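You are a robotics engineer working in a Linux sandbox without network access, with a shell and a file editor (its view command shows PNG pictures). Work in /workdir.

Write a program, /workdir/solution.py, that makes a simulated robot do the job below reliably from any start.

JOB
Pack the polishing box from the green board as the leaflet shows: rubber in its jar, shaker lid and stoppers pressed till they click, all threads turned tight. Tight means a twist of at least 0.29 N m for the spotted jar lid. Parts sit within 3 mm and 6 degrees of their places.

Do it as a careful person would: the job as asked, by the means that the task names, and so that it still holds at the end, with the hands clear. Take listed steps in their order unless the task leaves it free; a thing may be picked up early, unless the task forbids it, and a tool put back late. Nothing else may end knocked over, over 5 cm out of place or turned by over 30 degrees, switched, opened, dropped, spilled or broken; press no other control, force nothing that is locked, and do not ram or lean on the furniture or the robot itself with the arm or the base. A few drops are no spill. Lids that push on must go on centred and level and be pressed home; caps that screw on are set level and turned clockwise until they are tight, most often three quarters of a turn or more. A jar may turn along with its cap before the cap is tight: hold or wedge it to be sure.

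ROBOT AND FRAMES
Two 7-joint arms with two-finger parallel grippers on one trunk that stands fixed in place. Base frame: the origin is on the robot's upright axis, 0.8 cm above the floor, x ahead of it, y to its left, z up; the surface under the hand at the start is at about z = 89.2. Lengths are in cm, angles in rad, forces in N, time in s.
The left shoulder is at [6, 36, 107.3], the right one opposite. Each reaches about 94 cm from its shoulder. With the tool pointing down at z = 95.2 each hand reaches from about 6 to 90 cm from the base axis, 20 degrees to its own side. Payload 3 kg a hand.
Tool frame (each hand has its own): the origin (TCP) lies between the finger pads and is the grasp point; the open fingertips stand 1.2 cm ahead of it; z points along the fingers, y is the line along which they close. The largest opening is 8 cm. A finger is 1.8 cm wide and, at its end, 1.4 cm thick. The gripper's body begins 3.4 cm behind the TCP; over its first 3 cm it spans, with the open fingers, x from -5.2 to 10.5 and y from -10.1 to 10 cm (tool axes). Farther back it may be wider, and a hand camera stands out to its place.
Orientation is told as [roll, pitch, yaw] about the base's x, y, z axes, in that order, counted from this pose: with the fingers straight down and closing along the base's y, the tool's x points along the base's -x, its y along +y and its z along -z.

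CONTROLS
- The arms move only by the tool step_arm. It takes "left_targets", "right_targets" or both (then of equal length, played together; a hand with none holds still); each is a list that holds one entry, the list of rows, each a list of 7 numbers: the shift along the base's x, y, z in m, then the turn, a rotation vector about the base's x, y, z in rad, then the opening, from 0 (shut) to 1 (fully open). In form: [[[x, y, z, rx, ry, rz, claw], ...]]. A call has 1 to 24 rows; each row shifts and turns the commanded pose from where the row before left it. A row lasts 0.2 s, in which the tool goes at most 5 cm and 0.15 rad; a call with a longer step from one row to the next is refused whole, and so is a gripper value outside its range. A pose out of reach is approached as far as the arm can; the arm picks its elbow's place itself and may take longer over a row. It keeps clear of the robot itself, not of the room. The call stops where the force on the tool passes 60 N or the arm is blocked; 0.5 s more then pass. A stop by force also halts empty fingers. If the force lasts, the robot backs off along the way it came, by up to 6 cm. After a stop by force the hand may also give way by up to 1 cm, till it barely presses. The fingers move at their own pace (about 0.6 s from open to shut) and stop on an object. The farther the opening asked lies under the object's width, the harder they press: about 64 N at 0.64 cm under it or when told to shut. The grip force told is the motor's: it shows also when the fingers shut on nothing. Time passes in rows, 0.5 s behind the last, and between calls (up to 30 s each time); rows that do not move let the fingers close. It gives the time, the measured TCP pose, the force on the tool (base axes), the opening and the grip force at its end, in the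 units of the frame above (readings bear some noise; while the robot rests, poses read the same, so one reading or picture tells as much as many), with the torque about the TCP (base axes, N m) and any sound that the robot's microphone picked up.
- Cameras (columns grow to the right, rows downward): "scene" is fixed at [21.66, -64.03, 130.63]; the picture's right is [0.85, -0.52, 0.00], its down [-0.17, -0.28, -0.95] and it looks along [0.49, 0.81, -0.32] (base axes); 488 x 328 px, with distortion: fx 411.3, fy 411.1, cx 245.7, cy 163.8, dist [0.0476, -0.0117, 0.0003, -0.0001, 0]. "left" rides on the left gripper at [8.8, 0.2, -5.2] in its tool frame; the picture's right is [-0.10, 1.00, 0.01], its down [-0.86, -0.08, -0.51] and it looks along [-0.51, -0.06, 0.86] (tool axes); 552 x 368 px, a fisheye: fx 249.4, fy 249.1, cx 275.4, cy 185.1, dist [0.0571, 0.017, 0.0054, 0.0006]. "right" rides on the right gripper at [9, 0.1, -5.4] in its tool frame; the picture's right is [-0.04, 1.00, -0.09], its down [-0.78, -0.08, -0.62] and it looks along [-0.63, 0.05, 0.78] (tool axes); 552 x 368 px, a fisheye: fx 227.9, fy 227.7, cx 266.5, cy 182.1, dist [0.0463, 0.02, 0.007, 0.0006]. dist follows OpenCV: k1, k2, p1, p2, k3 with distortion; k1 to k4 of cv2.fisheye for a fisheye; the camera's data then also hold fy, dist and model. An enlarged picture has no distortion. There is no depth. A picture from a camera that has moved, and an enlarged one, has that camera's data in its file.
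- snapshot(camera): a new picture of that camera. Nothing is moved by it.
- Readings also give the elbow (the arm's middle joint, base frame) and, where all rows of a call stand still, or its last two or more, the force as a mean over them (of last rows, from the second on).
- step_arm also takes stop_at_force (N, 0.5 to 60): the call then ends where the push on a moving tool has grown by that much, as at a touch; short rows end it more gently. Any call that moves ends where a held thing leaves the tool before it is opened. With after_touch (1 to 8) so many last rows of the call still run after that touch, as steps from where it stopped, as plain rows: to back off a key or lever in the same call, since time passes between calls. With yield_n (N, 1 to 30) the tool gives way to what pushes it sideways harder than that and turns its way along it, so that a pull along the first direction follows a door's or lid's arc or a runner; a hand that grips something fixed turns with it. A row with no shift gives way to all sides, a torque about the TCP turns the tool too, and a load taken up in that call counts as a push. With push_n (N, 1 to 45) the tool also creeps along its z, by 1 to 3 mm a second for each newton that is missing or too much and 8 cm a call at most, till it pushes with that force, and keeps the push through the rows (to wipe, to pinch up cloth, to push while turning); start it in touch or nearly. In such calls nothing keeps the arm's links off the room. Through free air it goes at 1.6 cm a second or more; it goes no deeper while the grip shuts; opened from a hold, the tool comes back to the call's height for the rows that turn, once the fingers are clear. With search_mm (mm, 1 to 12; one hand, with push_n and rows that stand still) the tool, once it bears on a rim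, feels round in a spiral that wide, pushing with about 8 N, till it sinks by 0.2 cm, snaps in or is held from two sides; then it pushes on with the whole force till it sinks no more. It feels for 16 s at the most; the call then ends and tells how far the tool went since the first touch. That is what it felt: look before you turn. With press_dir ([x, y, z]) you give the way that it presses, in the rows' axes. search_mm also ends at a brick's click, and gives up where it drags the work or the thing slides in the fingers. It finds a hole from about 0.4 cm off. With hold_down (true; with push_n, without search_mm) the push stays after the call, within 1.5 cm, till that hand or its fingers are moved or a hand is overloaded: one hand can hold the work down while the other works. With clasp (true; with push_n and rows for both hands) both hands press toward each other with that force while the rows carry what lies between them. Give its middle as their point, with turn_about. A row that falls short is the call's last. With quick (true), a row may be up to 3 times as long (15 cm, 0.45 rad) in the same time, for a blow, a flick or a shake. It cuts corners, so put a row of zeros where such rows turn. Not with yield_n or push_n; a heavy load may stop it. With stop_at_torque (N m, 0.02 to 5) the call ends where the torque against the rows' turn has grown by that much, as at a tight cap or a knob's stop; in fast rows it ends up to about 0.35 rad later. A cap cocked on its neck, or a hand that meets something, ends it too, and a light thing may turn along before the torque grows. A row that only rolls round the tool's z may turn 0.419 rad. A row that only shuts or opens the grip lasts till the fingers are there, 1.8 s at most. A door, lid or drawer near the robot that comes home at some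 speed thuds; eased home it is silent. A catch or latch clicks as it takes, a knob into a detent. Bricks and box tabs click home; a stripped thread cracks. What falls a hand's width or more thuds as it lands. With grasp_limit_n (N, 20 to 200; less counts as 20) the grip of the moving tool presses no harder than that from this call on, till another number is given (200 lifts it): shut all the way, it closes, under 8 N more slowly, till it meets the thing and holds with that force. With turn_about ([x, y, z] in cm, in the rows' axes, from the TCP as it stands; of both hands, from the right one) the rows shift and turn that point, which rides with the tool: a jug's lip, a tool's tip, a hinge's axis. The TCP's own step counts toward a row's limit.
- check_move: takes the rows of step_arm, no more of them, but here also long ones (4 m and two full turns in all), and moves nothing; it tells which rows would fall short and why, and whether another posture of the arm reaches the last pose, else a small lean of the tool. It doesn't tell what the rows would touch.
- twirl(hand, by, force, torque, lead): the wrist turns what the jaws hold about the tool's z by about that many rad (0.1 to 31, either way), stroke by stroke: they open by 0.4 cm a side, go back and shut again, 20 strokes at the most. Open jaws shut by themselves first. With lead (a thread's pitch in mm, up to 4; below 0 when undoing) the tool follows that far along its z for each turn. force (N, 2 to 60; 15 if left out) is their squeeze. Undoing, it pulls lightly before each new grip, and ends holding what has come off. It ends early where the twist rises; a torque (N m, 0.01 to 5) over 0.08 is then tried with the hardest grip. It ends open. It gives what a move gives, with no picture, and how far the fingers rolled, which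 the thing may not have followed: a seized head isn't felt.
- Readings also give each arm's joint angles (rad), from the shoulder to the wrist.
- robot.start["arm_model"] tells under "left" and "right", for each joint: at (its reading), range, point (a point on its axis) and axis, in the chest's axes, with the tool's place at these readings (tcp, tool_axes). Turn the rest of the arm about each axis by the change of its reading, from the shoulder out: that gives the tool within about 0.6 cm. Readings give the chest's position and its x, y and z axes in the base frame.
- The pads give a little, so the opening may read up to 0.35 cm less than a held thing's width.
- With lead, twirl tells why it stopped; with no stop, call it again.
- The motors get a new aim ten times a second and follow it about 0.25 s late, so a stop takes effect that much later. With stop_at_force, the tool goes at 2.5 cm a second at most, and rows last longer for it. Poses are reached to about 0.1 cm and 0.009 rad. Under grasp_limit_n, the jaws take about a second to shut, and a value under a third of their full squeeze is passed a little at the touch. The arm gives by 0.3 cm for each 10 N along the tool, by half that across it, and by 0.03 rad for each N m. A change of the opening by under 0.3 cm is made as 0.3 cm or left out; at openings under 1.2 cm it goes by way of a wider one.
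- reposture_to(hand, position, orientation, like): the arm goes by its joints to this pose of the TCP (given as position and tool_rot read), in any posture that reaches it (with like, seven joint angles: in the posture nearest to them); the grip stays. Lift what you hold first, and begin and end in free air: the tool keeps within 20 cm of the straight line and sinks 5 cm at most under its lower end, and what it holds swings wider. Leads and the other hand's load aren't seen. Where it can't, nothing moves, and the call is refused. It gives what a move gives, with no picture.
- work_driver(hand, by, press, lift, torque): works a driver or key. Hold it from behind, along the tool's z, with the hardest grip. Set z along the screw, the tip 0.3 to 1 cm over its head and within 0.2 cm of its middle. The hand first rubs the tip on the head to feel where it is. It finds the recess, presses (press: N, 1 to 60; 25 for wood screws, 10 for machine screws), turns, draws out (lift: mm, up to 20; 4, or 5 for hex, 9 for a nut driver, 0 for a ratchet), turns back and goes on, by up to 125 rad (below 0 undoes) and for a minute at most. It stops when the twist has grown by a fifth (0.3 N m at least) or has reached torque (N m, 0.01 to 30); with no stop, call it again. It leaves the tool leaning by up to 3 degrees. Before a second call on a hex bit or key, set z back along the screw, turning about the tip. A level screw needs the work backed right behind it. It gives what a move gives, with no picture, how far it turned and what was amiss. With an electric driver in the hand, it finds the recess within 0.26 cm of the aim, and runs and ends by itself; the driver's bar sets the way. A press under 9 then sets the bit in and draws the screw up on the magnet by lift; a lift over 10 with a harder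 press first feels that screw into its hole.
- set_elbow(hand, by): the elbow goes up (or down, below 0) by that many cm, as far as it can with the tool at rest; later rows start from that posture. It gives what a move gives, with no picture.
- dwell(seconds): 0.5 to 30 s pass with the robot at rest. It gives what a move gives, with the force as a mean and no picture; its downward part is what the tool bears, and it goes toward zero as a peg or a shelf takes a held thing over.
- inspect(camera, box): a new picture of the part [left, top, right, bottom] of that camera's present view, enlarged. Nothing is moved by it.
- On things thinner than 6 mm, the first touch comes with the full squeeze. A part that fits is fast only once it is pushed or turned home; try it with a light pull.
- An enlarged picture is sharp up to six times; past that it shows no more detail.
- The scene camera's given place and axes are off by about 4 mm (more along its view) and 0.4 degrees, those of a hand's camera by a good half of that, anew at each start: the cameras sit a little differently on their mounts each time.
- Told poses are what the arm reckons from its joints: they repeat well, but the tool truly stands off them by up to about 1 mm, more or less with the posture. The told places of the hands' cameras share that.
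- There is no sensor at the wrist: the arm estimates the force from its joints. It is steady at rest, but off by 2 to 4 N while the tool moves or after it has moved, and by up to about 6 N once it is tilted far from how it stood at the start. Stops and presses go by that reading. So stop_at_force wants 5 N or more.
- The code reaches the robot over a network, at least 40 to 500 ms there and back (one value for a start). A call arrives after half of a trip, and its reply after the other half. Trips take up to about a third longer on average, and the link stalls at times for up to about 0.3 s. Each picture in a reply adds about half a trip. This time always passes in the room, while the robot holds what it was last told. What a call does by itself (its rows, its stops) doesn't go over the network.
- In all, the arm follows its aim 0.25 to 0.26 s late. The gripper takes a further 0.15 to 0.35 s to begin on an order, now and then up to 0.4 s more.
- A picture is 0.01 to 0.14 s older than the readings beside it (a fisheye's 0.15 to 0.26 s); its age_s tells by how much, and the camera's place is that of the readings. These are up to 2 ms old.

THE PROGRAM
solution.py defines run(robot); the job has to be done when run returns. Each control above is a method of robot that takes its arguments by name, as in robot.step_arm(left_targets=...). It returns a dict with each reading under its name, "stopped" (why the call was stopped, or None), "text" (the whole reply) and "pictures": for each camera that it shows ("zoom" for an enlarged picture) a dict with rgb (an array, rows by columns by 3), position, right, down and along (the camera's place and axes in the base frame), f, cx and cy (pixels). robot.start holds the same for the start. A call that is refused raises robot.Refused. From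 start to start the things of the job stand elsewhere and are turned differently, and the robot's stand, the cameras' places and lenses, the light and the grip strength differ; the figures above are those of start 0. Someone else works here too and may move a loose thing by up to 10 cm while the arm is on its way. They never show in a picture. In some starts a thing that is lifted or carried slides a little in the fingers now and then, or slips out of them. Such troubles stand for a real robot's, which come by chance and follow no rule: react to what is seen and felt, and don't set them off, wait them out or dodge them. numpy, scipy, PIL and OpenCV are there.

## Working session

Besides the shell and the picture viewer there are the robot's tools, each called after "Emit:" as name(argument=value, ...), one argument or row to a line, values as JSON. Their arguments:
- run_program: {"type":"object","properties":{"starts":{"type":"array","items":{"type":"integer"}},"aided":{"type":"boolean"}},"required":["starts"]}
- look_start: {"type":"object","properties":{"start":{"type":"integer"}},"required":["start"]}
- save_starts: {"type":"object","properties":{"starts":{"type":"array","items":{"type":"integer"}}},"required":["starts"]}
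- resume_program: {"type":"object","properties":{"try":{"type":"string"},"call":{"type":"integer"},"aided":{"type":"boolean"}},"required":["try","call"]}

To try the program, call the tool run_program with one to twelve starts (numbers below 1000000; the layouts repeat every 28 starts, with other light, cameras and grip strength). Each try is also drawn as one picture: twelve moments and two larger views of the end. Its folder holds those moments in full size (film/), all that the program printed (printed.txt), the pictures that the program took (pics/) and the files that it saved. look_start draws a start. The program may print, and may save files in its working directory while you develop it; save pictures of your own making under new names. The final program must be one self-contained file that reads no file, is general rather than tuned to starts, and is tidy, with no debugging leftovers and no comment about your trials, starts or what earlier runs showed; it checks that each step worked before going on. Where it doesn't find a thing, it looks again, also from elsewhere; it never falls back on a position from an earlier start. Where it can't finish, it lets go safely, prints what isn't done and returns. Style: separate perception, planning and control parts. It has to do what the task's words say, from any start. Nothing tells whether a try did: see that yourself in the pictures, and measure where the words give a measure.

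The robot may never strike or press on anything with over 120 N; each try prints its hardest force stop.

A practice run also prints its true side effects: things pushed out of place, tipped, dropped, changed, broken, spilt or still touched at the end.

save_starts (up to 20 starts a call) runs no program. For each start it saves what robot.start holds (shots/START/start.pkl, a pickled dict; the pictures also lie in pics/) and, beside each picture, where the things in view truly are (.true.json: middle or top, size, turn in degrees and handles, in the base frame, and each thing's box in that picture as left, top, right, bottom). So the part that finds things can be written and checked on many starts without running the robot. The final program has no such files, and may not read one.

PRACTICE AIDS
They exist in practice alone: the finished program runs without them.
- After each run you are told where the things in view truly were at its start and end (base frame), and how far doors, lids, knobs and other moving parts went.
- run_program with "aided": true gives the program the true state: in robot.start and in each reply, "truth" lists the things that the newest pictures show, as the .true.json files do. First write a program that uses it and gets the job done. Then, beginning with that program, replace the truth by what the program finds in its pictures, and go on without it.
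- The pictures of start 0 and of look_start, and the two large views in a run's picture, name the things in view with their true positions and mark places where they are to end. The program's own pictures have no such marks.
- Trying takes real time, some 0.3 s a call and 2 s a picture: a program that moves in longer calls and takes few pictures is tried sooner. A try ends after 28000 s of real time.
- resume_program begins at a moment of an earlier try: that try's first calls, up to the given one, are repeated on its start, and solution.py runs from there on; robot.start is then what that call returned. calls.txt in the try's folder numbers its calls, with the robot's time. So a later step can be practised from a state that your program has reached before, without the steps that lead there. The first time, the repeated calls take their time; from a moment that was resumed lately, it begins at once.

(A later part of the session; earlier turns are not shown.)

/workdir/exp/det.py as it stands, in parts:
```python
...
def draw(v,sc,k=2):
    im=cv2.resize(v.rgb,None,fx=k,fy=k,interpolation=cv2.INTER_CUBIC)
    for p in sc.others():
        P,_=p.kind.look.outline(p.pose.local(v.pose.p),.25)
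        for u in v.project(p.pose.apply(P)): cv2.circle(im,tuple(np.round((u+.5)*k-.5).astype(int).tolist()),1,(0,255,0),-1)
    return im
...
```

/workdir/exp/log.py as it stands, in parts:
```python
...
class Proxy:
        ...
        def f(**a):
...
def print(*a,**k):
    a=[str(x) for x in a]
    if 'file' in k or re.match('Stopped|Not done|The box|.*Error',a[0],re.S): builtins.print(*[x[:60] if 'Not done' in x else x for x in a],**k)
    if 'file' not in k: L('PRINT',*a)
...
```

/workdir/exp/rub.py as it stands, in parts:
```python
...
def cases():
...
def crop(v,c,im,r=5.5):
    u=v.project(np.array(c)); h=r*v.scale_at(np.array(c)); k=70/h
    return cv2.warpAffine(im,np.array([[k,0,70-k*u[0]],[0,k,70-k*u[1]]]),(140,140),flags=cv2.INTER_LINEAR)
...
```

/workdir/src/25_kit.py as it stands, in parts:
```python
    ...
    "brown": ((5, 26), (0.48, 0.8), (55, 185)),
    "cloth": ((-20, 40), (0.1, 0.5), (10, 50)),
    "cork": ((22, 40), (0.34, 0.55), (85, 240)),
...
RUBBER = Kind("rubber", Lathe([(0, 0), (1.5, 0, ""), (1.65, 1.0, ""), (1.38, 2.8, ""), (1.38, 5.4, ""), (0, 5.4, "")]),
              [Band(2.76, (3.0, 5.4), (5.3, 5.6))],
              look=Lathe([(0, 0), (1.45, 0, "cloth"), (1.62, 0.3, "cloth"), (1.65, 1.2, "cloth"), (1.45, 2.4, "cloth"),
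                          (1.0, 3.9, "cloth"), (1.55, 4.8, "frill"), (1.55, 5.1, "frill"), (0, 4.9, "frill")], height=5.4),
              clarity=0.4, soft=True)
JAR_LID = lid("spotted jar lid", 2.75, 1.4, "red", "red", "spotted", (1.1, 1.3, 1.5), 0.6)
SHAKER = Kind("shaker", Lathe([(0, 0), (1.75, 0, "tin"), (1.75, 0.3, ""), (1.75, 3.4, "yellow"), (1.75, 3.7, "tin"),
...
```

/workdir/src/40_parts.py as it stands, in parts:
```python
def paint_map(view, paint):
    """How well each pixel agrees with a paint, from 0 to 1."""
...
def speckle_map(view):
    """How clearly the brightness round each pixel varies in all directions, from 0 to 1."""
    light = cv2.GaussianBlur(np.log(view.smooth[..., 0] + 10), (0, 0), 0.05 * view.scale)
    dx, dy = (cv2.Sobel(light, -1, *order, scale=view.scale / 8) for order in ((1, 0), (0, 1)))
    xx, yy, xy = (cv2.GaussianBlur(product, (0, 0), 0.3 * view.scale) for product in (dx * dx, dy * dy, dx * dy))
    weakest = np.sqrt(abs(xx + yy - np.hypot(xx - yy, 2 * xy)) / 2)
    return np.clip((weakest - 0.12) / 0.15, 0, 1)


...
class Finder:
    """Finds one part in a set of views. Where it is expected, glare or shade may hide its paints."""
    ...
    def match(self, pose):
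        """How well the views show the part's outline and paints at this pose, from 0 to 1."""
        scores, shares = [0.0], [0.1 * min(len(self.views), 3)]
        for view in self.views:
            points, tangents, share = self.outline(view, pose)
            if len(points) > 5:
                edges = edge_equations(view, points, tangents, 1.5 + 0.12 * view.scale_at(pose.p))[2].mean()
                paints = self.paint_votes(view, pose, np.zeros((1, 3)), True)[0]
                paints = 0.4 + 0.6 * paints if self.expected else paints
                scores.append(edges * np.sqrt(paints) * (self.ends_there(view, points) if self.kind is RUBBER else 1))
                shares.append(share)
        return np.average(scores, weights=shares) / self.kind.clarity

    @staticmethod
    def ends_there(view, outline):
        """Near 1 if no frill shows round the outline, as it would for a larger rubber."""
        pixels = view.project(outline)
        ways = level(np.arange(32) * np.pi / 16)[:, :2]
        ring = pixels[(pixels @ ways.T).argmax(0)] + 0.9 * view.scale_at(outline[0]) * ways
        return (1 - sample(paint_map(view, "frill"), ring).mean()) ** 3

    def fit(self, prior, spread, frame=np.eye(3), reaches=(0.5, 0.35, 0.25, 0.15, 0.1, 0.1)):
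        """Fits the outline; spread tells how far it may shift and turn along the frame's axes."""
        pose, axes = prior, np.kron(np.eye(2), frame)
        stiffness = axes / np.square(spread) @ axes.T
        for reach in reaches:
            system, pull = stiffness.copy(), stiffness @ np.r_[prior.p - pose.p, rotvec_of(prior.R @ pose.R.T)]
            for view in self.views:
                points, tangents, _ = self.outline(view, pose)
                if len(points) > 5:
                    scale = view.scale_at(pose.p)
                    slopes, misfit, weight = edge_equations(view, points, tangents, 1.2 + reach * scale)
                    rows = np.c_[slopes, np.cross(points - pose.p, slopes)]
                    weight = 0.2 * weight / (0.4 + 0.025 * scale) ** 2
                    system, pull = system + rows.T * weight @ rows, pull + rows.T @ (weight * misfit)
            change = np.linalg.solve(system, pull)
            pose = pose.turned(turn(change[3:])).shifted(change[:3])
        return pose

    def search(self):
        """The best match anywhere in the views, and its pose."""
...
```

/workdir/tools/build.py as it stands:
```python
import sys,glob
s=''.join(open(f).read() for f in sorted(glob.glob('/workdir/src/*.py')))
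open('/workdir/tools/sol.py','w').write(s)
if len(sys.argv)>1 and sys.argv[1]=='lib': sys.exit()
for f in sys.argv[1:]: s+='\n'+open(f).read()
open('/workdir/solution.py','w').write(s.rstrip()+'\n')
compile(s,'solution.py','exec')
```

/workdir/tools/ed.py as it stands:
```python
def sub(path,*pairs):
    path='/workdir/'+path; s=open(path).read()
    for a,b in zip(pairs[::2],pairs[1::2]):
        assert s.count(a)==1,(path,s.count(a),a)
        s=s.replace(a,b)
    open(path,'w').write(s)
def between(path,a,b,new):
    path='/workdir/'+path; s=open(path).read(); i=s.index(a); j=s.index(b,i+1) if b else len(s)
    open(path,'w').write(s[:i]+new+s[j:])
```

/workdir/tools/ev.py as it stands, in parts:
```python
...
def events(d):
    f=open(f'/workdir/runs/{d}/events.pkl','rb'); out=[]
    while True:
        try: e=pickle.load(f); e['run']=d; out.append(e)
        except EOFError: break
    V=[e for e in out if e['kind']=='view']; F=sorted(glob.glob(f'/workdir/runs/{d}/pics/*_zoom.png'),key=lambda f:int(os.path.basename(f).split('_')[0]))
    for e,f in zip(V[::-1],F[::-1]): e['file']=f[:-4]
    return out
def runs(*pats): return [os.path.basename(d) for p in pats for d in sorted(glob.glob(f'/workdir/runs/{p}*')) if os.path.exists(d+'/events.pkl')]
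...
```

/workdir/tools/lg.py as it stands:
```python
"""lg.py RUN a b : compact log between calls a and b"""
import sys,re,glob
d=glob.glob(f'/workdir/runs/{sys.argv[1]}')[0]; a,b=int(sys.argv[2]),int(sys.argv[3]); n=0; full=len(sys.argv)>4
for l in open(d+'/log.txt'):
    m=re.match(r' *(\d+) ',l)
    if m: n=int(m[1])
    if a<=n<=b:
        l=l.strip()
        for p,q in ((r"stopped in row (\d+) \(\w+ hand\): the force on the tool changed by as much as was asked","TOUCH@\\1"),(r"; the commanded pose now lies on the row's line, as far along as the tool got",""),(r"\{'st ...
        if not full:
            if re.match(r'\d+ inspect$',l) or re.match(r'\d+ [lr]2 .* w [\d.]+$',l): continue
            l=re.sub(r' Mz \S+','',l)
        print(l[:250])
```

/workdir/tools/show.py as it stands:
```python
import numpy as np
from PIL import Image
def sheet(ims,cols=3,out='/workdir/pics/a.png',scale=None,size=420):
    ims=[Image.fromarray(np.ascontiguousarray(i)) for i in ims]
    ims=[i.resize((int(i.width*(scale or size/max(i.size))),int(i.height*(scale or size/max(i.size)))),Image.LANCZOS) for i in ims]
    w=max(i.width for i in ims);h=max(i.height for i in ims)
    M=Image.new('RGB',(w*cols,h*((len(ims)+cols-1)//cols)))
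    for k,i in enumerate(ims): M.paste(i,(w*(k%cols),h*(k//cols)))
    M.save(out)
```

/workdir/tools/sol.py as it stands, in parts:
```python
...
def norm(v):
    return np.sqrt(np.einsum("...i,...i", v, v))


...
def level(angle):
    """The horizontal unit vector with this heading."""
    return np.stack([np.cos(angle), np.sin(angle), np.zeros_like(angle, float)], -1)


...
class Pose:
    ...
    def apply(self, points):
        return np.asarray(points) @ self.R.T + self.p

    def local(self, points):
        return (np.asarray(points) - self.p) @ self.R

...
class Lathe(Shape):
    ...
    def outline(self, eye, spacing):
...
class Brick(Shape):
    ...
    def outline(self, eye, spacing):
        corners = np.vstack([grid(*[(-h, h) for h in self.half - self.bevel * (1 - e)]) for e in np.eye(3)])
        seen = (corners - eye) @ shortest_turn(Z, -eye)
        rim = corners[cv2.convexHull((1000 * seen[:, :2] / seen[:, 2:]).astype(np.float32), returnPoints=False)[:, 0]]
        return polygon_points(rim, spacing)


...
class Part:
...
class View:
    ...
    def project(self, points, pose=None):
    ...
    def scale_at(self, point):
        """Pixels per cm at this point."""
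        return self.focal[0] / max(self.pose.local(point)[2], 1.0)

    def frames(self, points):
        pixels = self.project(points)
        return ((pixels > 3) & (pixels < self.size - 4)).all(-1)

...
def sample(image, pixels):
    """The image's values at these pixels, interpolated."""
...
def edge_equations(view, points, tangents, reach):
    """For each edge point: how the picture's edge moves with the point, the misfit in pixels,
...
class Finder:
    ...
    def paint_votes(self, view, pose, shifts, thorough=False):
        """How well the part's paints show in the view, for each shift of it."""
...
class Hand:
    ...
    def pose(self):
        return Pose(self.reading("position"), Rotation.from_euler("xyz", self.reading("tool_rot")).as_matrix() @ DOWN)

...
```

View /workdir/pics/a.png

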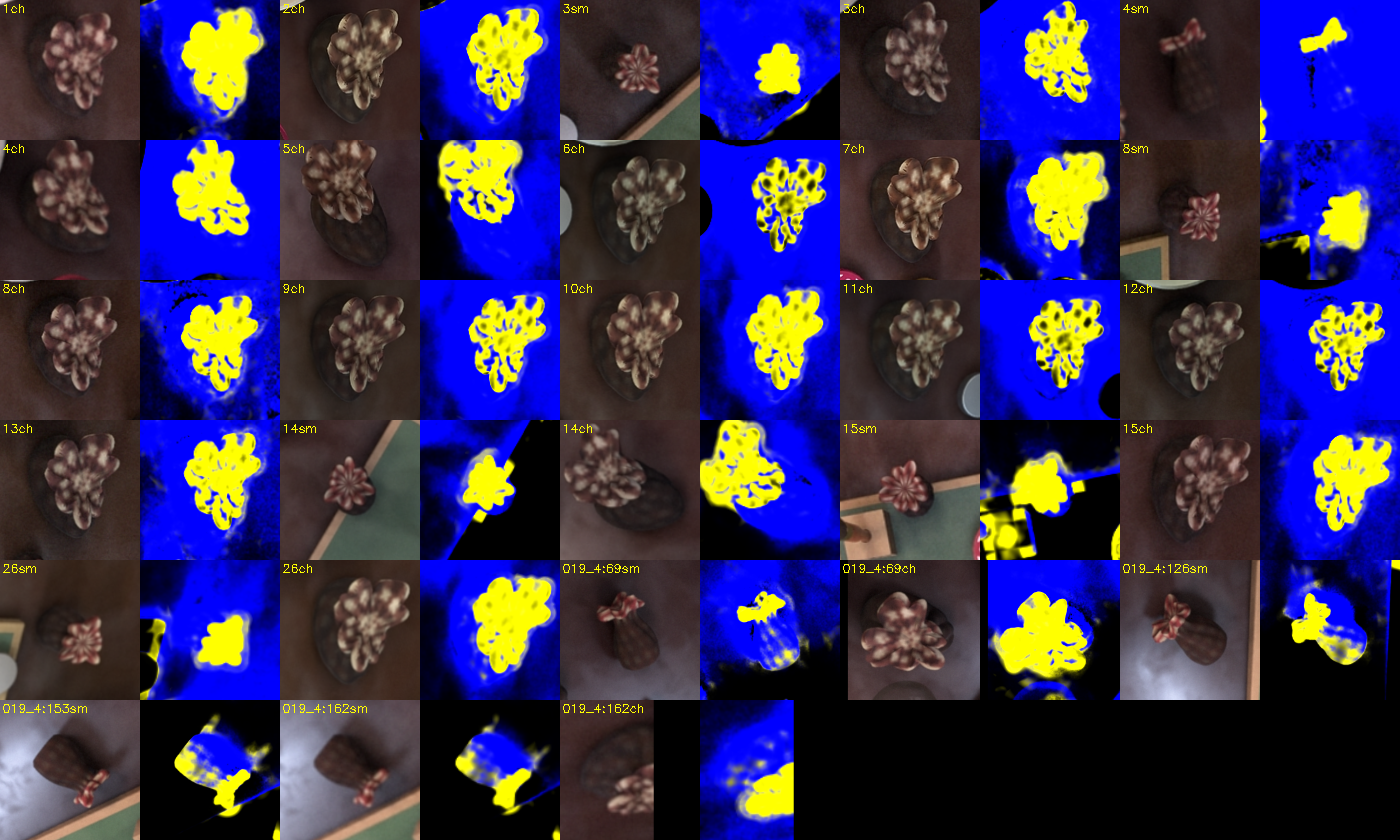

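```bash
cd /workdir && cat > exp/rub2.py <<'EOF'
import sys; sys.path.insert(0,'exp')
from rub import *
def one(a):
    name,sc,V,T=a; p=sc.parts[10]; t=[t for t in T if 'small' in t['name']][0]
    s,p.pose=Finder(sc,p,V).search(); e=norm(p.pose.p-t['centre']) if p.pose else 9
    s2,_=Finder(sc,Part(RUBBER),V).search()
    lid=''
    if ':' not in name: lid=f' L{Finder(sc,sc.parts[3],V).search()[0]:.2f}'
    return f'{name} {s:.2f}/{s2:.2f}{lid}'.replace('0.','.')+(f' e{e:.1f}' if e>.35 else '')
from multiprocessing import Pool
with Pool(2) as Q: print(' | '.join(Q.imap(one,cases())))
EOF
sed -i 's/JAR_LID = lid("spotted jar lid", 2.75/JAR_LID = lid("spotted jar lid", 2.8/; s/"cloth": ((-20, 40), (0.1, 0.5), (10, 50))/"cloth": ((-20, 40), (0.1, 0.5), (10, 56))/' src/25_kit.py; sed -i 's/(weakest - 0.12) \/ 0.15/(weakest - 0.18) \/ 0.22/' src/40_parts.py; ./py tools/build.py lib; time ./py exp/rub2.py
```

```text
1 .94/.23 L1.05 | 2 1.13/.28 L1.20 | 3 .85/.72 L1.01 e9.7 | 4 .71/.60 L1.11 e10.0 | 5 1.01/.25 L1.08 | 6 1.11/.37 L1.11 | 7 1.01/.32 L1.17 | 8 .96/.35 L.91 | 9 1.26/.27 L1.06 | 10 1.04/.38 L1.14 | 11 1.00/.29 L.87 | 12 1.12/.35 L1.09 | 13 .97/.31 L1.12 | 14 .96/.25 L1.13 | 15 1.05/.28 L1.17 | 16 .80/.25 L.97 | 17 1.08/.32 L.98 | 18 1.08/.40 L1.07 | 19 1.17/.33 L1.13 | 21 1.06/.25 L1.26 | 26 .95/.29 L.99 | 28 .91/.26 L1.20 | 017_2:70 .90/.27 | 018_1:60 .86/.31 | 018_3:100 .71/.00 | 018_4:59 .70/.17 | 018_4:118 .59/.10 | 018_4:127 .66/.28 | 018_4:136 .64/.14 | 019_1:60 .92/.19 | 019_3:67 .97/.42 | 019_4:69 .72/.20 | 019_4:126 .62/.08 | 019_4:153 .68/.15 | 019_4:162 .70/.67 e29.7
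real	2m0.360s
user	3m56.700s
sys	0m1.155s
```

```bash
cd /workdir && cat > /tmp/e.py <<'EOF'
from ed import *
sub('src/40_parts.py','(weakest - 0.18) / 0.22','(weakest - 0.13) / 0.17','self.ends_there(view, points)','self.ends_there(view, pose)')
between('src/40_parts.py','    def ends_there','    def fit(','''    def ends_there(view, pose):
        """Near 1 if no frill shows round the rubber's own, as it would for a larger rubber."""
        top = pose.apply(2.2 * Z)
        rings = np.vstack([radius * level(np.arange(32) * np.pi / 16)[:, :2] for radius in (2.3, 2.6, 2.9)])
        return (1 - sample(paint_map(view, "frill"), view.project(top) + view.scale_at(top) * rings).mean()) ** 4

''')
EOF
./py /tmp/e.py; ./py tools/build.py lib; time ./py exp/rub2.py
```

```text
1 .94/.05 L1.05 | 2 .89/1.13 L1.20 e20.6 | 3 .85/.71 L1.01 e9.7 | 4 .66/.20 L1.11 e0.5 | 5 1.01/.28 L1.08 | 6 1.11/.24 L1.11 | 7 1.01/.29 L1.17 | 8 .96/.08 L.92 | 9 1.26/.21 L1.06 | 10 1.04/.33 L1.14 | 11 1.00/.22 L.87 | 12 1.12/.25 L1.09 | 13 .97/.15 L1.12 | 14 .96/.17 L1.13 | 15 1.05/.25 L1.17 | 16 .80/.10 L.97 | 17 1.08/.15 L.98 | 18 1.08/.29 L1.07 | 19 1.17/.28 L1.13 | 21 1.06/.22 L1.26 | 26 .95/.07 L1.01 | 28 .91/.24 L1.20 | 017_2:70 .90/.36 | 018_1:60 .86/.06 | 018_3:100 .71/.13 | 018_4:59 .70/.19 | 018_4:118 .59/.05 | 018_4:127 .66/.30 | 018_4:136 .64/.00 | 019_1:60 .92/.08 | 019_3:67 .97/.26 | 019_4:69 .72/.22 | 019_4:126 .62/.05 | 019_4:153 .68/.06 | 019_4:162 .70/.56 e29.7
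real	2m1.508s
user	3m57.609s
sys	0m1.135s
```

```bash
cd /workdir && cat > /tmp/v.py <<'EOF'
import sys; sys.path.insert(0,'exp')
from rub import *
ims=[]
for name,sc,V,T in cases():
    if name in('2','3','019_4:162','16'):
        p=sc.parts[10]; f=Finder(sc,p,V); s,q=f.search(); print(name,s,sc.box.local(q.p),q.axis)
        for v in [v for v in V if v.frames(q.p)]:
            pts,tan,sh=f.outline(v,q)
            if len(pts)>5: print('  ',np.r_[sh,edge_equations(v,pts,tan,1.5+.12*v.scale_at(q.p))[2].mean(),f.paint_votes(v,q,np.zeros((1,3)),True),f.ends_there(v,q)])
            ims+=[crop(v,q.p,draw(v,(pts,(0,255,0)))),crop(v,q.p,(255*np.dstack([paint_map(v,'frill')]*2+[paint_map(v,'cloth')])).astype(np.uint8))]
sheet(ims,6,scale=1)
EOF
./py /tmp/v.py
```

```text
2 1.1261838090646703 [-22.82  -3.95   2.71] [-0. -0.  1.]
   [1.   0.5  0.98 1.  ]
   [1.   0.56 0.89 1.  ]
   [1.   0.49 0.91 0.99]
3 0.6470269265768913 [-33.86  -0.9    1.5 ] [ 0. -0.  1.]
   [1.   0.29 0.91 0.77]
   [1.   0.43 0.99 0.94]
   [1.   0.28 0.95 0.86]
16 0.6623373247799687 [-32.69  -7.54   1.5 ] [-0. -0.  1.]
   [1.   0.5  0.88 0.84]
   [1.   0.24 0.92 0.68]
   [1.   0.38 0.85 0.91]
019_4:162 0.5610740111121268 [-21.57 -16.9    0.45] [0.86 0.51 0.  ]
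   [1.   0.33 0.9  0.82]
   [1.   0.58 0.83 0.84]
   [0.87 0.38 0.92 0.79]
```

View /workdir/pics/a.png

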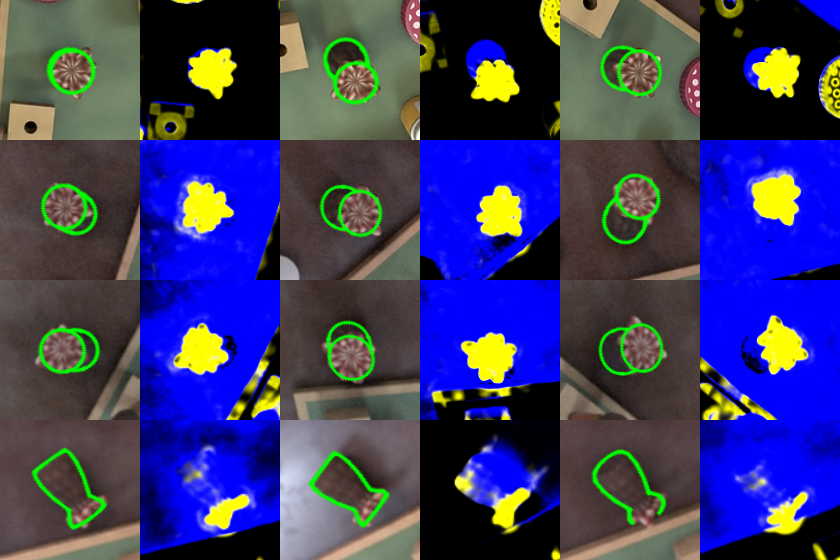

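```bash
cd /workdir && sed -i 's/    name,sc,V,T=a;/    name,sc,V,T=C[a];/; s/^from multiprocessing import Pool/C=list(cases())\nfrom multiprocessing import Pool/; s/Q.imap(one,cases())/Q.imap(one,range(len(C)))/; s/if .:. not in name: lid=.*/pass/' exp/rub2.py; ./py exp/rub2.py
```

```text
1 .52/.05 | 2 1.13/.18 | 3 .65/.12 | 4 .58/.20 e0.5 | 5 .80/.28 | 6 1.07/.25 | 7 .96/.24 | 8 .54/.32 | 9 1.06/.21 | 10 1.02/.33 | 11 .88/.22 | 12 1.12/.25 | 13 .74/.15 | 14 .72/.12 | 15 .53/.32 | 16 .66/.10 | 17 1.07/.15 | 18 .90/.29 | 19 1.17/.28 | 21 1.01/.22 | 26 .59/.07 | 28 .50/.24 | 017_2:70 .84/.36 | 018_1:60 .49/.06 | 018_3:100 .54/.13 | 018_4:59 .62/.21 | 018_4:118 .36/.05 | 018_4:127 .49/.30 | 018_4:136 .45/.00 | 019_1:60 .52/.08 | 019_3:67 .33/.26 e5.3 | 019_4:69 .64/.25 | 019_4:126 .41/.05 | 019_4:153 .45/.06 | 019_4:162 .56/.12
```

```bash
cd /workdir && cat > /tmp/e.py <<'EOF'
from ed import *
sub('src/40_parts.py','''        return (1 - sample(paint_map(view, "frill"), view.project(top) + view.scale_at(top) * rings).mean()) ** 4''','''        beyond = np.mean(sample(paint_map(view, "frill"), view.project(top) + view.scale_at(top) * rings) > 0.45)
        return np.clip((0.3 - beyond) / 0.23, 0, 1)''')
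EOF
./py /tmp/e.py; ./py tools/build.py lib; ./py exp/rub2.py
```

```text
1 .74/.00 | 2 1.13/.23 | 3 .75/.00 | 4 .66/.25 e0.5 | 5 .83/.31 | 6 1.07/.28 | 7 .99/.32 | 8 .80/.35 | 9 1.19/.24 | 10 1.01/.38 | 11 1.00/.28 | 12 1.12/.32 | 13 .97/.08 | 14 .91/.06 | 15 .68/.38 | 16 .80/.00 | 17 1.08/.07 | 18 .90/.30 | 19 1.17/.33 | 21 1.06/.27 | 26 .85/.05 | 28 .68/.28 | 017_2:70 .90/.36 | 018_1:60 .72/.00 | 018_3:100 .71/.16 | 018_4:59 .70/.28 | 018_4:118 .47/.03 | 018_4:127 .66/.35 | 018_4:136 .56/.00 | 019_1:60 .79/.00 | 019_3:67 .43/.34 e5.3 | 019_4:69 .72/.34 | 019_4:126 .57/.04 | 019_4:153 .64/.06 | 019_4:162 .69/.03
```

```bash
cd /workdir; cat exp/screwx.py | cut -c1-220; ./py tools/lg.py 019_start0 112 160 full | grep -v inspect | sed -E 's/ rubber@[^t]*t[0-9]+//; s/spotted jar //' | cut -c1-190
```

```text
def _screwx(self):
    opening=7.1; out=open('screw.txt','w',buffering=1)
    rel=lambda:int(G.truth['spotted jar lid']['yaw']-G.truth['jar']['yaw'])
    r0=[None]
    def grab():
        hand,poses=self.approach(strokes(self.scene,self.body.arms,self.part,opening),opening)
        hand.feel(poses[0].p-hand.pose.p,1.6); hand.grip(200)
        if r0[0] is None: r0[0]=rel(); print('grip',hand.reading('grip_force'),hand.name,file=out)
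        return hand
    def drop(hand): hand.push(TOUCH); hand.open(opening); hand.follow([hand.aim.shifted(2*Z)],.7); print(file=out)
    def tw(hand,a,f,n=4,**k):
        ok=hand.send([hand.aim.turned(turn(-s*a*Z)) for s in np.r_[0,0,np.arange(1,n+1)/n]],push_n=f,press_dir=[0,0,-1],**k); return ok
    def st(hand,t): print(f"{t}:{(r0[0]-rel()+20)%360-20}d {hand.reading('moment')[2]:.2f}/{norm(hand.force[:2]):.0f}",end='  ',file=out)
    way=self.scene.box.R[:,0]
    def wedge(hand,F,f=45):
        for _ in range(7):
            miss=(F*way+hand.force)*[1,1,0]
            if norm(miss)<3: break
            hand.send([hand.aim.shifted(.014*miss)]*2,push_n=f,press_dir=[0,0,-1])
    hand=grab()
    for i in range(5): tw(hand,.95,20,6); st(hand,'20')
    drop(hand); hand=grab()
    for f in (20,20,28,36,45): tw(hand,.4,f); st(hand,f)
    for F in (8,16,24): wedge(hand,F); tw(hand,.3,45); st(hand,f'w{F}'); tw(hand,.3,45); st(hand,'')
    drop(hand)
    for F in (0,22):
        hand=grab(); hand.push(45)
        for T in (.2,.3,.4,.5,.6,.7):
            wedge(hand,F); tw(hand,-.012,45,1); m=hand.reading('moment')[2]; a=hand.pose
            ok=tw(hand,.6,45,12,stop_at_torque=T); st(hand,f'w{F} {m:.2f}+{T}'+('' if ok else f' STOP{norm(rotvec_of(a.R@hand.pose.R.T)):.2f}'))
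        drop(hand)
    print('box',G.truth['fitted polishing box']['centre'],r2(self.scene.box.p),file=out)
    return True
Closer.screw=_screwx
112 l2 [66.51,22.63,105.98] [-0.01,0.13,-0.42] F [-2,-1,-1] Mz -0.08 w 7.42
< run lid: [66.54,22.51,99.41] tilt 0 err [0.04,-0.09,0.01] tt 0
< shows_in True [1.13,0.43]
< confirm lid: [66.54,22.51,99.41] tilt 0 err [0.04,-0.09,0.01] tt 0
> advance =========== [lid] call 113 t 233 cpu 36
> screw lid: [66.54,22.51,99.41] tilt 0 err [0.04,-0.09,0.01] tt 0
115 l24 [66.5,22.42,101.92] [0,0,1.49] F [-1,0,0] Mz 0.12 w 7.42
116 l1 [66.5,22.43,101.94] [0,0,1.49] F [-1,0,0] Mz 0.12 w 7.42
117 l2 [66.56,22.52,101.93] [0,0,1.5] F [-1,-1,0] Mz 0.11 w 7.42
118 l7 [66.49,22.57,100.38] [0,0,1.5] F [-1,0,0] Mz 0.17 w 7.42 sf
119 l3 [66.5,22.57,100.4] [0,0,1.5] F [0,0,0] Mz 0.17 w 5.48 {grasp_limit_n: 200}
120 l5 [66.56,22.55,100.35] [0,0,1] F [-7,1,21] Mz 0.2 w 5.45 {push_n: 20}
121 l5 [66.56,22.55,100.32] [0,0,0.5] F [-7,1,20] Mz 0.06 w 5.45 {push_n: 20}
122 l5 [66.56,22.56,100.28] [0,0,0] F [-6,1,20] Mz 0.12 w 5.45 {push_n: 20}
123 l5 [66.58,22.56,100.25] [0,0,-0.49] F [-6,2,17] Mz 0.14 w 5.45 {push_n: 20}  lid@[66.6,22.6,99.2] y-45 t0
124 l5 [66.59,22.54,100.21] [0,-0.01,-1] F [-5,0,21] Mz 0.09 w 5.45 {push_n: 20}
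125 l5 [66.62,22.54,100.18] [0,-0.01,-1.5] F [-4,0,20] Mz -0.03 w 5.45 {push_n: 20}  jar@[66.7,22.5,96] y-125 t0
126 l5 [66.62,22.52,100.17] [0,0,-2] F [-3,-1,19] Mz 0.09 w 5.45 {push_n: 20}
127 l5 [66.64,22.52,100.13] [0,0,-2.5] F [-3,1,20] Mz 0 w 5.45 {push_n: 20}
128 l5 [66.62,22.49,100.11] [0,0,-2.99] F [-3,4,20] Mz -0.04 w 5.45 {push_n: 20}
129 l5 [66.64,22.49,100.11] [0,0,2.79] F [-4,0,20] Mz -0.03 w 5.45 {push_n: 20}
130 l4 [66.55,22.47,100.11] [0,0,2.78] F [-1,-2,6] Mz -0.14 w 5.45 {push_n: 6}
131 l2 [66.54,22.47,100.11] [0,0,2.78] F [-1,-2,0] Mz -0.13 w 7.25
132 l3 [66.44,22.56,101.79] [0,0,2.78] F [-1,0,0] Mz -0.27 w 7.25
134 l24 [66.47,22.5,105.93] [0,-0.01,-1.4] F [-2,-1,2] Mz -0.13 w 7.25
135 l24 [66.46,22.56,105.93] [0,-0.01,0.99] F [-1,0,-1] Mz -0.09 w 7.25
136 l8 [66.47,22.51,102] [0,0,1.49] F [0,-1,1] Mz -0.1 w 7.25
137 l7 [66.52,22.51,100.32] [0,0,1.49] F [-1,-1,0] Mz 0.05 w 7.25 sf
138 l3 [66.52,22.51,100.33] [0,0,1.49] F [-1,0,0] Mz 0.05 w 5.45 {grasp_limit_n: 200}  jar@[66.5,22.5,96] y-159 t0 lid@[66.5,22.5,99.1] y145 t0
139 l4 [66.63,22.5,100.31] [0,0,1.49] F [-10,2,41] Mz 0 w 5.45 {push_n: 45} 
140 l2 [66.6,22.47,100.32] [-0.01,0,1.5] F [-5,7,43] Mz -0.04 w 5.45 {push_n: 45}
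141 l2 [66.54,22.38,100.33] [-0.01,-0.01,1.5] F [-1,8,44] Mz -0.08 w 5.45 {push_n: 45}
142 l2 [66.52,22.35,100.34] [-0.01,-0.01,1.5] F [0,12,45] Mz -0.04 w 5.45 {push_n: 45}  lid@[66.6,22.3,99.1] y145 t1
143 l2 [66.49,22.33,100.34] [-0.02,-0.01,1.5] F [2,15,45] Mz 0.04 w 5.45 {push_n: 45}  jar@[66.6,22.3,96] y-159 t1
144 l2 [66.46,22.29,100.36] [-0.02,-0.01,1.5] F [3,16,45] Mz 0.06 w 5.45 {push_n: 45}
145 l2 [66.43,22.27,100.37] [-0.02,-0.01,1.51] F [4,18,45] Mz 0.09 w 5.45 {push_n: 45}
146 l5 [66.46,22.26,100.35] [-0.02,-0.02,1.27] F [5,18,46] Mz 0.41 w 5.45 {push_n: 45}
147 l5 [66.46,22.24,100.35] [-0.01,-0.02,1.01] F [3,17,44] Mz 0.35 w 5.45 {push_n: 45}
148 l5 [66.44,22.22,100.3] [-0.01,-0.02,0.77] F [1,17,45] Mz 0.25 w 5.45 {push_n: 45}  lid@[66.4,22.2,99.1] y103 t1
149 l5 [66.5,22.21,100.34] [0,-0.02,0.52] F [4,17,45] Mz 0.2 w 5.45 {push_n: 45}
150 l4 [66.3,22.24,100.33] [0,-0.02,0.5] F [6,11,7] Mz -0.12 w 5.45 {push_n: 6}  jar@[66.4,22.3,96.1] y166 t2
151 l2 [66.31,22.25,100.34] [0,-0.02,0.5] F [-1,0,0] Mz -0.15 w 7.25   jar@[66.5,22.4,96] y165 t0 lid@[66.5,22.4,99.1] y88 t0
152 l3 [65.9,21.59,101.95] [-0.01,-0.01,0.49] F [-1,0,1] Mz -0.19 w 7.25
< tighten [0.41,0.35,0.25,0.2] rel 283
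154 l18 [66.53,22.59,101.89] [0,0,1.5] F [-1,0,-2] Mz 0.06 w 7.25
155 l2 [66.45,22.49,102.01] [0,0,1.5] F [-2,0,-1] Mz -0.02 w 7.25
156 l2 [66.58,22.51,101.88] [0,-0.01,1.49] F [1,0,0] Mz 0 w 7.25
157 l6 [66.49,22.52,100.47] [0,-0.01,1.49] F [-1,0,1] Mz 0.09 w 7.25 sf
158 l3 [66.5,22.51,100.42] [0,-0.01,1.49] F [-1,0,2] Mz 0.1 w 5.42 {grasp_limit_n: 200}
159 l4 [66.61,22.5,100.41] [0,0,1.49] F [-9,2,40] Mz 0.06 w 5.42 {push_n: 45}
160 l2 [66.6,22.52,100.41] [-0.01,0,1.49] F [-7,-2,43] Mz 0.07 w 5.42 {push_n: 45}
```

```bash
cd /workdir && for f in runs/*/screw.txt; do echo $f; head -3 $f | cut -c1-330; tail -2 $f | head -1 | cut -c1-220; done; grep -E "^ *1(1[0-9]|2[0-5]) " runs/019_start0/log.txt | grep -oE "(jar|lid)@[^t]*t[0-9]+"; cat > exp/rel.py <<'EOF'
from ev import *
for d in runs(*sys.argv[1:]):
    E=[e for e in events(d) if e['kind'] in('advance','end') and 'jar' in e['truth']]
    R=[(e['truth']['spotted jar lid']['yaw']-e['truth']['jar']['yaw']) for e in E if norm(np.subtract(e['truth']['spotted jar lid']['centre'],e['truth']['jar']['centre'])[:2])<.5]
    if R: print(d,[(R[0]-r)%360 for r in (R[1],R[-1])])
EOF
./py exp/rel.py 019
```

```text
runs/018_start1/screw.txt
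grip 59.4 left
20:53d -0.01/3  20:107d 0.07/3  20:162d 0.07/3  20:216d 0.06/4  20:256d 0.15/6  
20:256d 0.24/2  20:256d 0.18/3  28:259d 0.28/8  36:261d 0.12/3  45:270d 0.34/10  w8:269d 0.32/7  :269d 0.32/4  w16:269d 0.27/13  :270d 0.26/13  w24:269d 0.49/20  :269d 0.40/20  
w22 0.04+0.2 STOP0.01:270d 0.11/2  w22 0.03+0.3 STOP0.20:269d -0.02/1  w22 -0.29+0.4 STOP0.04:269d 0.10/3  w22 -0.03+0.5:269d 0.44/17  w22 -0.07+0.6:269d 0.29/15  w22 -0.11+0.7:269d 0.32/21  
runs/018_start4/screw.txt
grip 60.9 left
20:52d -0.11/4  20:107d -0.18/3  20:160d -0.06/1  20:213d -0.12/2  20:246d -0.01/1  
20:246d 0.07/2  20:246d -0.09/1  28:249d -0.05/3  36:253d 0.01/5  45:257d 0.16/7  w8:258d 0.14/8  :259d 0.04/6  w16:261d -0.02/15  :263d 0.20/11  w24:270d 0.27/22  :269d 0.38/21  
w22 -0.20+0.2 STOP0.01:270d -0.17/3  w22 -0.29+0.3 STOP0.02:270d -0.27/4  w22 -0.37+0.4 STOP0.16:270d -0.20/3  w22 -0.30+0.5 STOP0.42:270d 0.01/4  w22 -0.07+0.6:270d 0.14/20  w22 -0.21+0.7:270d 0.31/20  
runs/018_start5/screw.txt
grip 51.9 left
20:54d 0.16/3  20:109d 0.03/4  20:162d 0.20/4  20:216d 0.11/3  20:247d 0.23/6  
20:248d 0.24/4  20:248d 0.08/2  28:253d 0.47/4  36:261d 0.25/5  45:260d 0.47/8  w8:260d 0.36/6  :260d 0.56/7  w16:261d 0.38/11  :261d 0.46/13  w24:261d 0.56/23  :261d 0.38/20  
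w22 0.08+0.2 STOP0.04:260d 0.19/3  w22 0.14+0.3 STOP0.01:261d 0.05/4  w22 0.00+0.4 STOP0.03:260d 0.08/3  w22 0.06+0.5 STOP0.04:261d 0.08/4  w22 0.08+0.6:260d 0.44/22  w22 -0.03+0.7 STOP0.18:261d 0.17/4  
runs/018_start6/screw.txt
grip 57.0 left
20:52d -0.03/1  20:106d 0.03/3  20:161d -0.04/2  20:215d -0.17/2  20:250d 0.07/4  
20:255d 0.04/3  20:255d 0.05/2  28:258d 0.19/3  36:266d 0.14/5  45:269d 0.13/6  w8:269d 0.30/6  :270d 0.19/4  w16:270d 0.50/13  :270d 0.28/13  w24:270d 0.36/20  :270d 0.52/21  
w22 -0.16+0.2 STOP0.02:270d -0.14/1  w22 -0.34+0.3 STOP0.02:270d -0.20/4  w22 -0.19+0.4 STOP0.03:269d -0.13/3  w22 -0.09+0.5 STOP0.04:270d 0.01/3  w22 0.01+0.6:269d 0.39/19  w22 -0.07+0.7 STOP0.13:269d 0.10/4  
lid@[66.6, 22.6, 99.2] y-45.0 t0
jar@[66.7, 22.5, 96.0] y-125.0 t0
019_start0 [270.0, 270.0]
019_start1 [270.0, 270.0]
019_start3 [239.0, 239.0]
019_start5 [270.0, 270.0]
019_start6 [270.0, 270.0]
```

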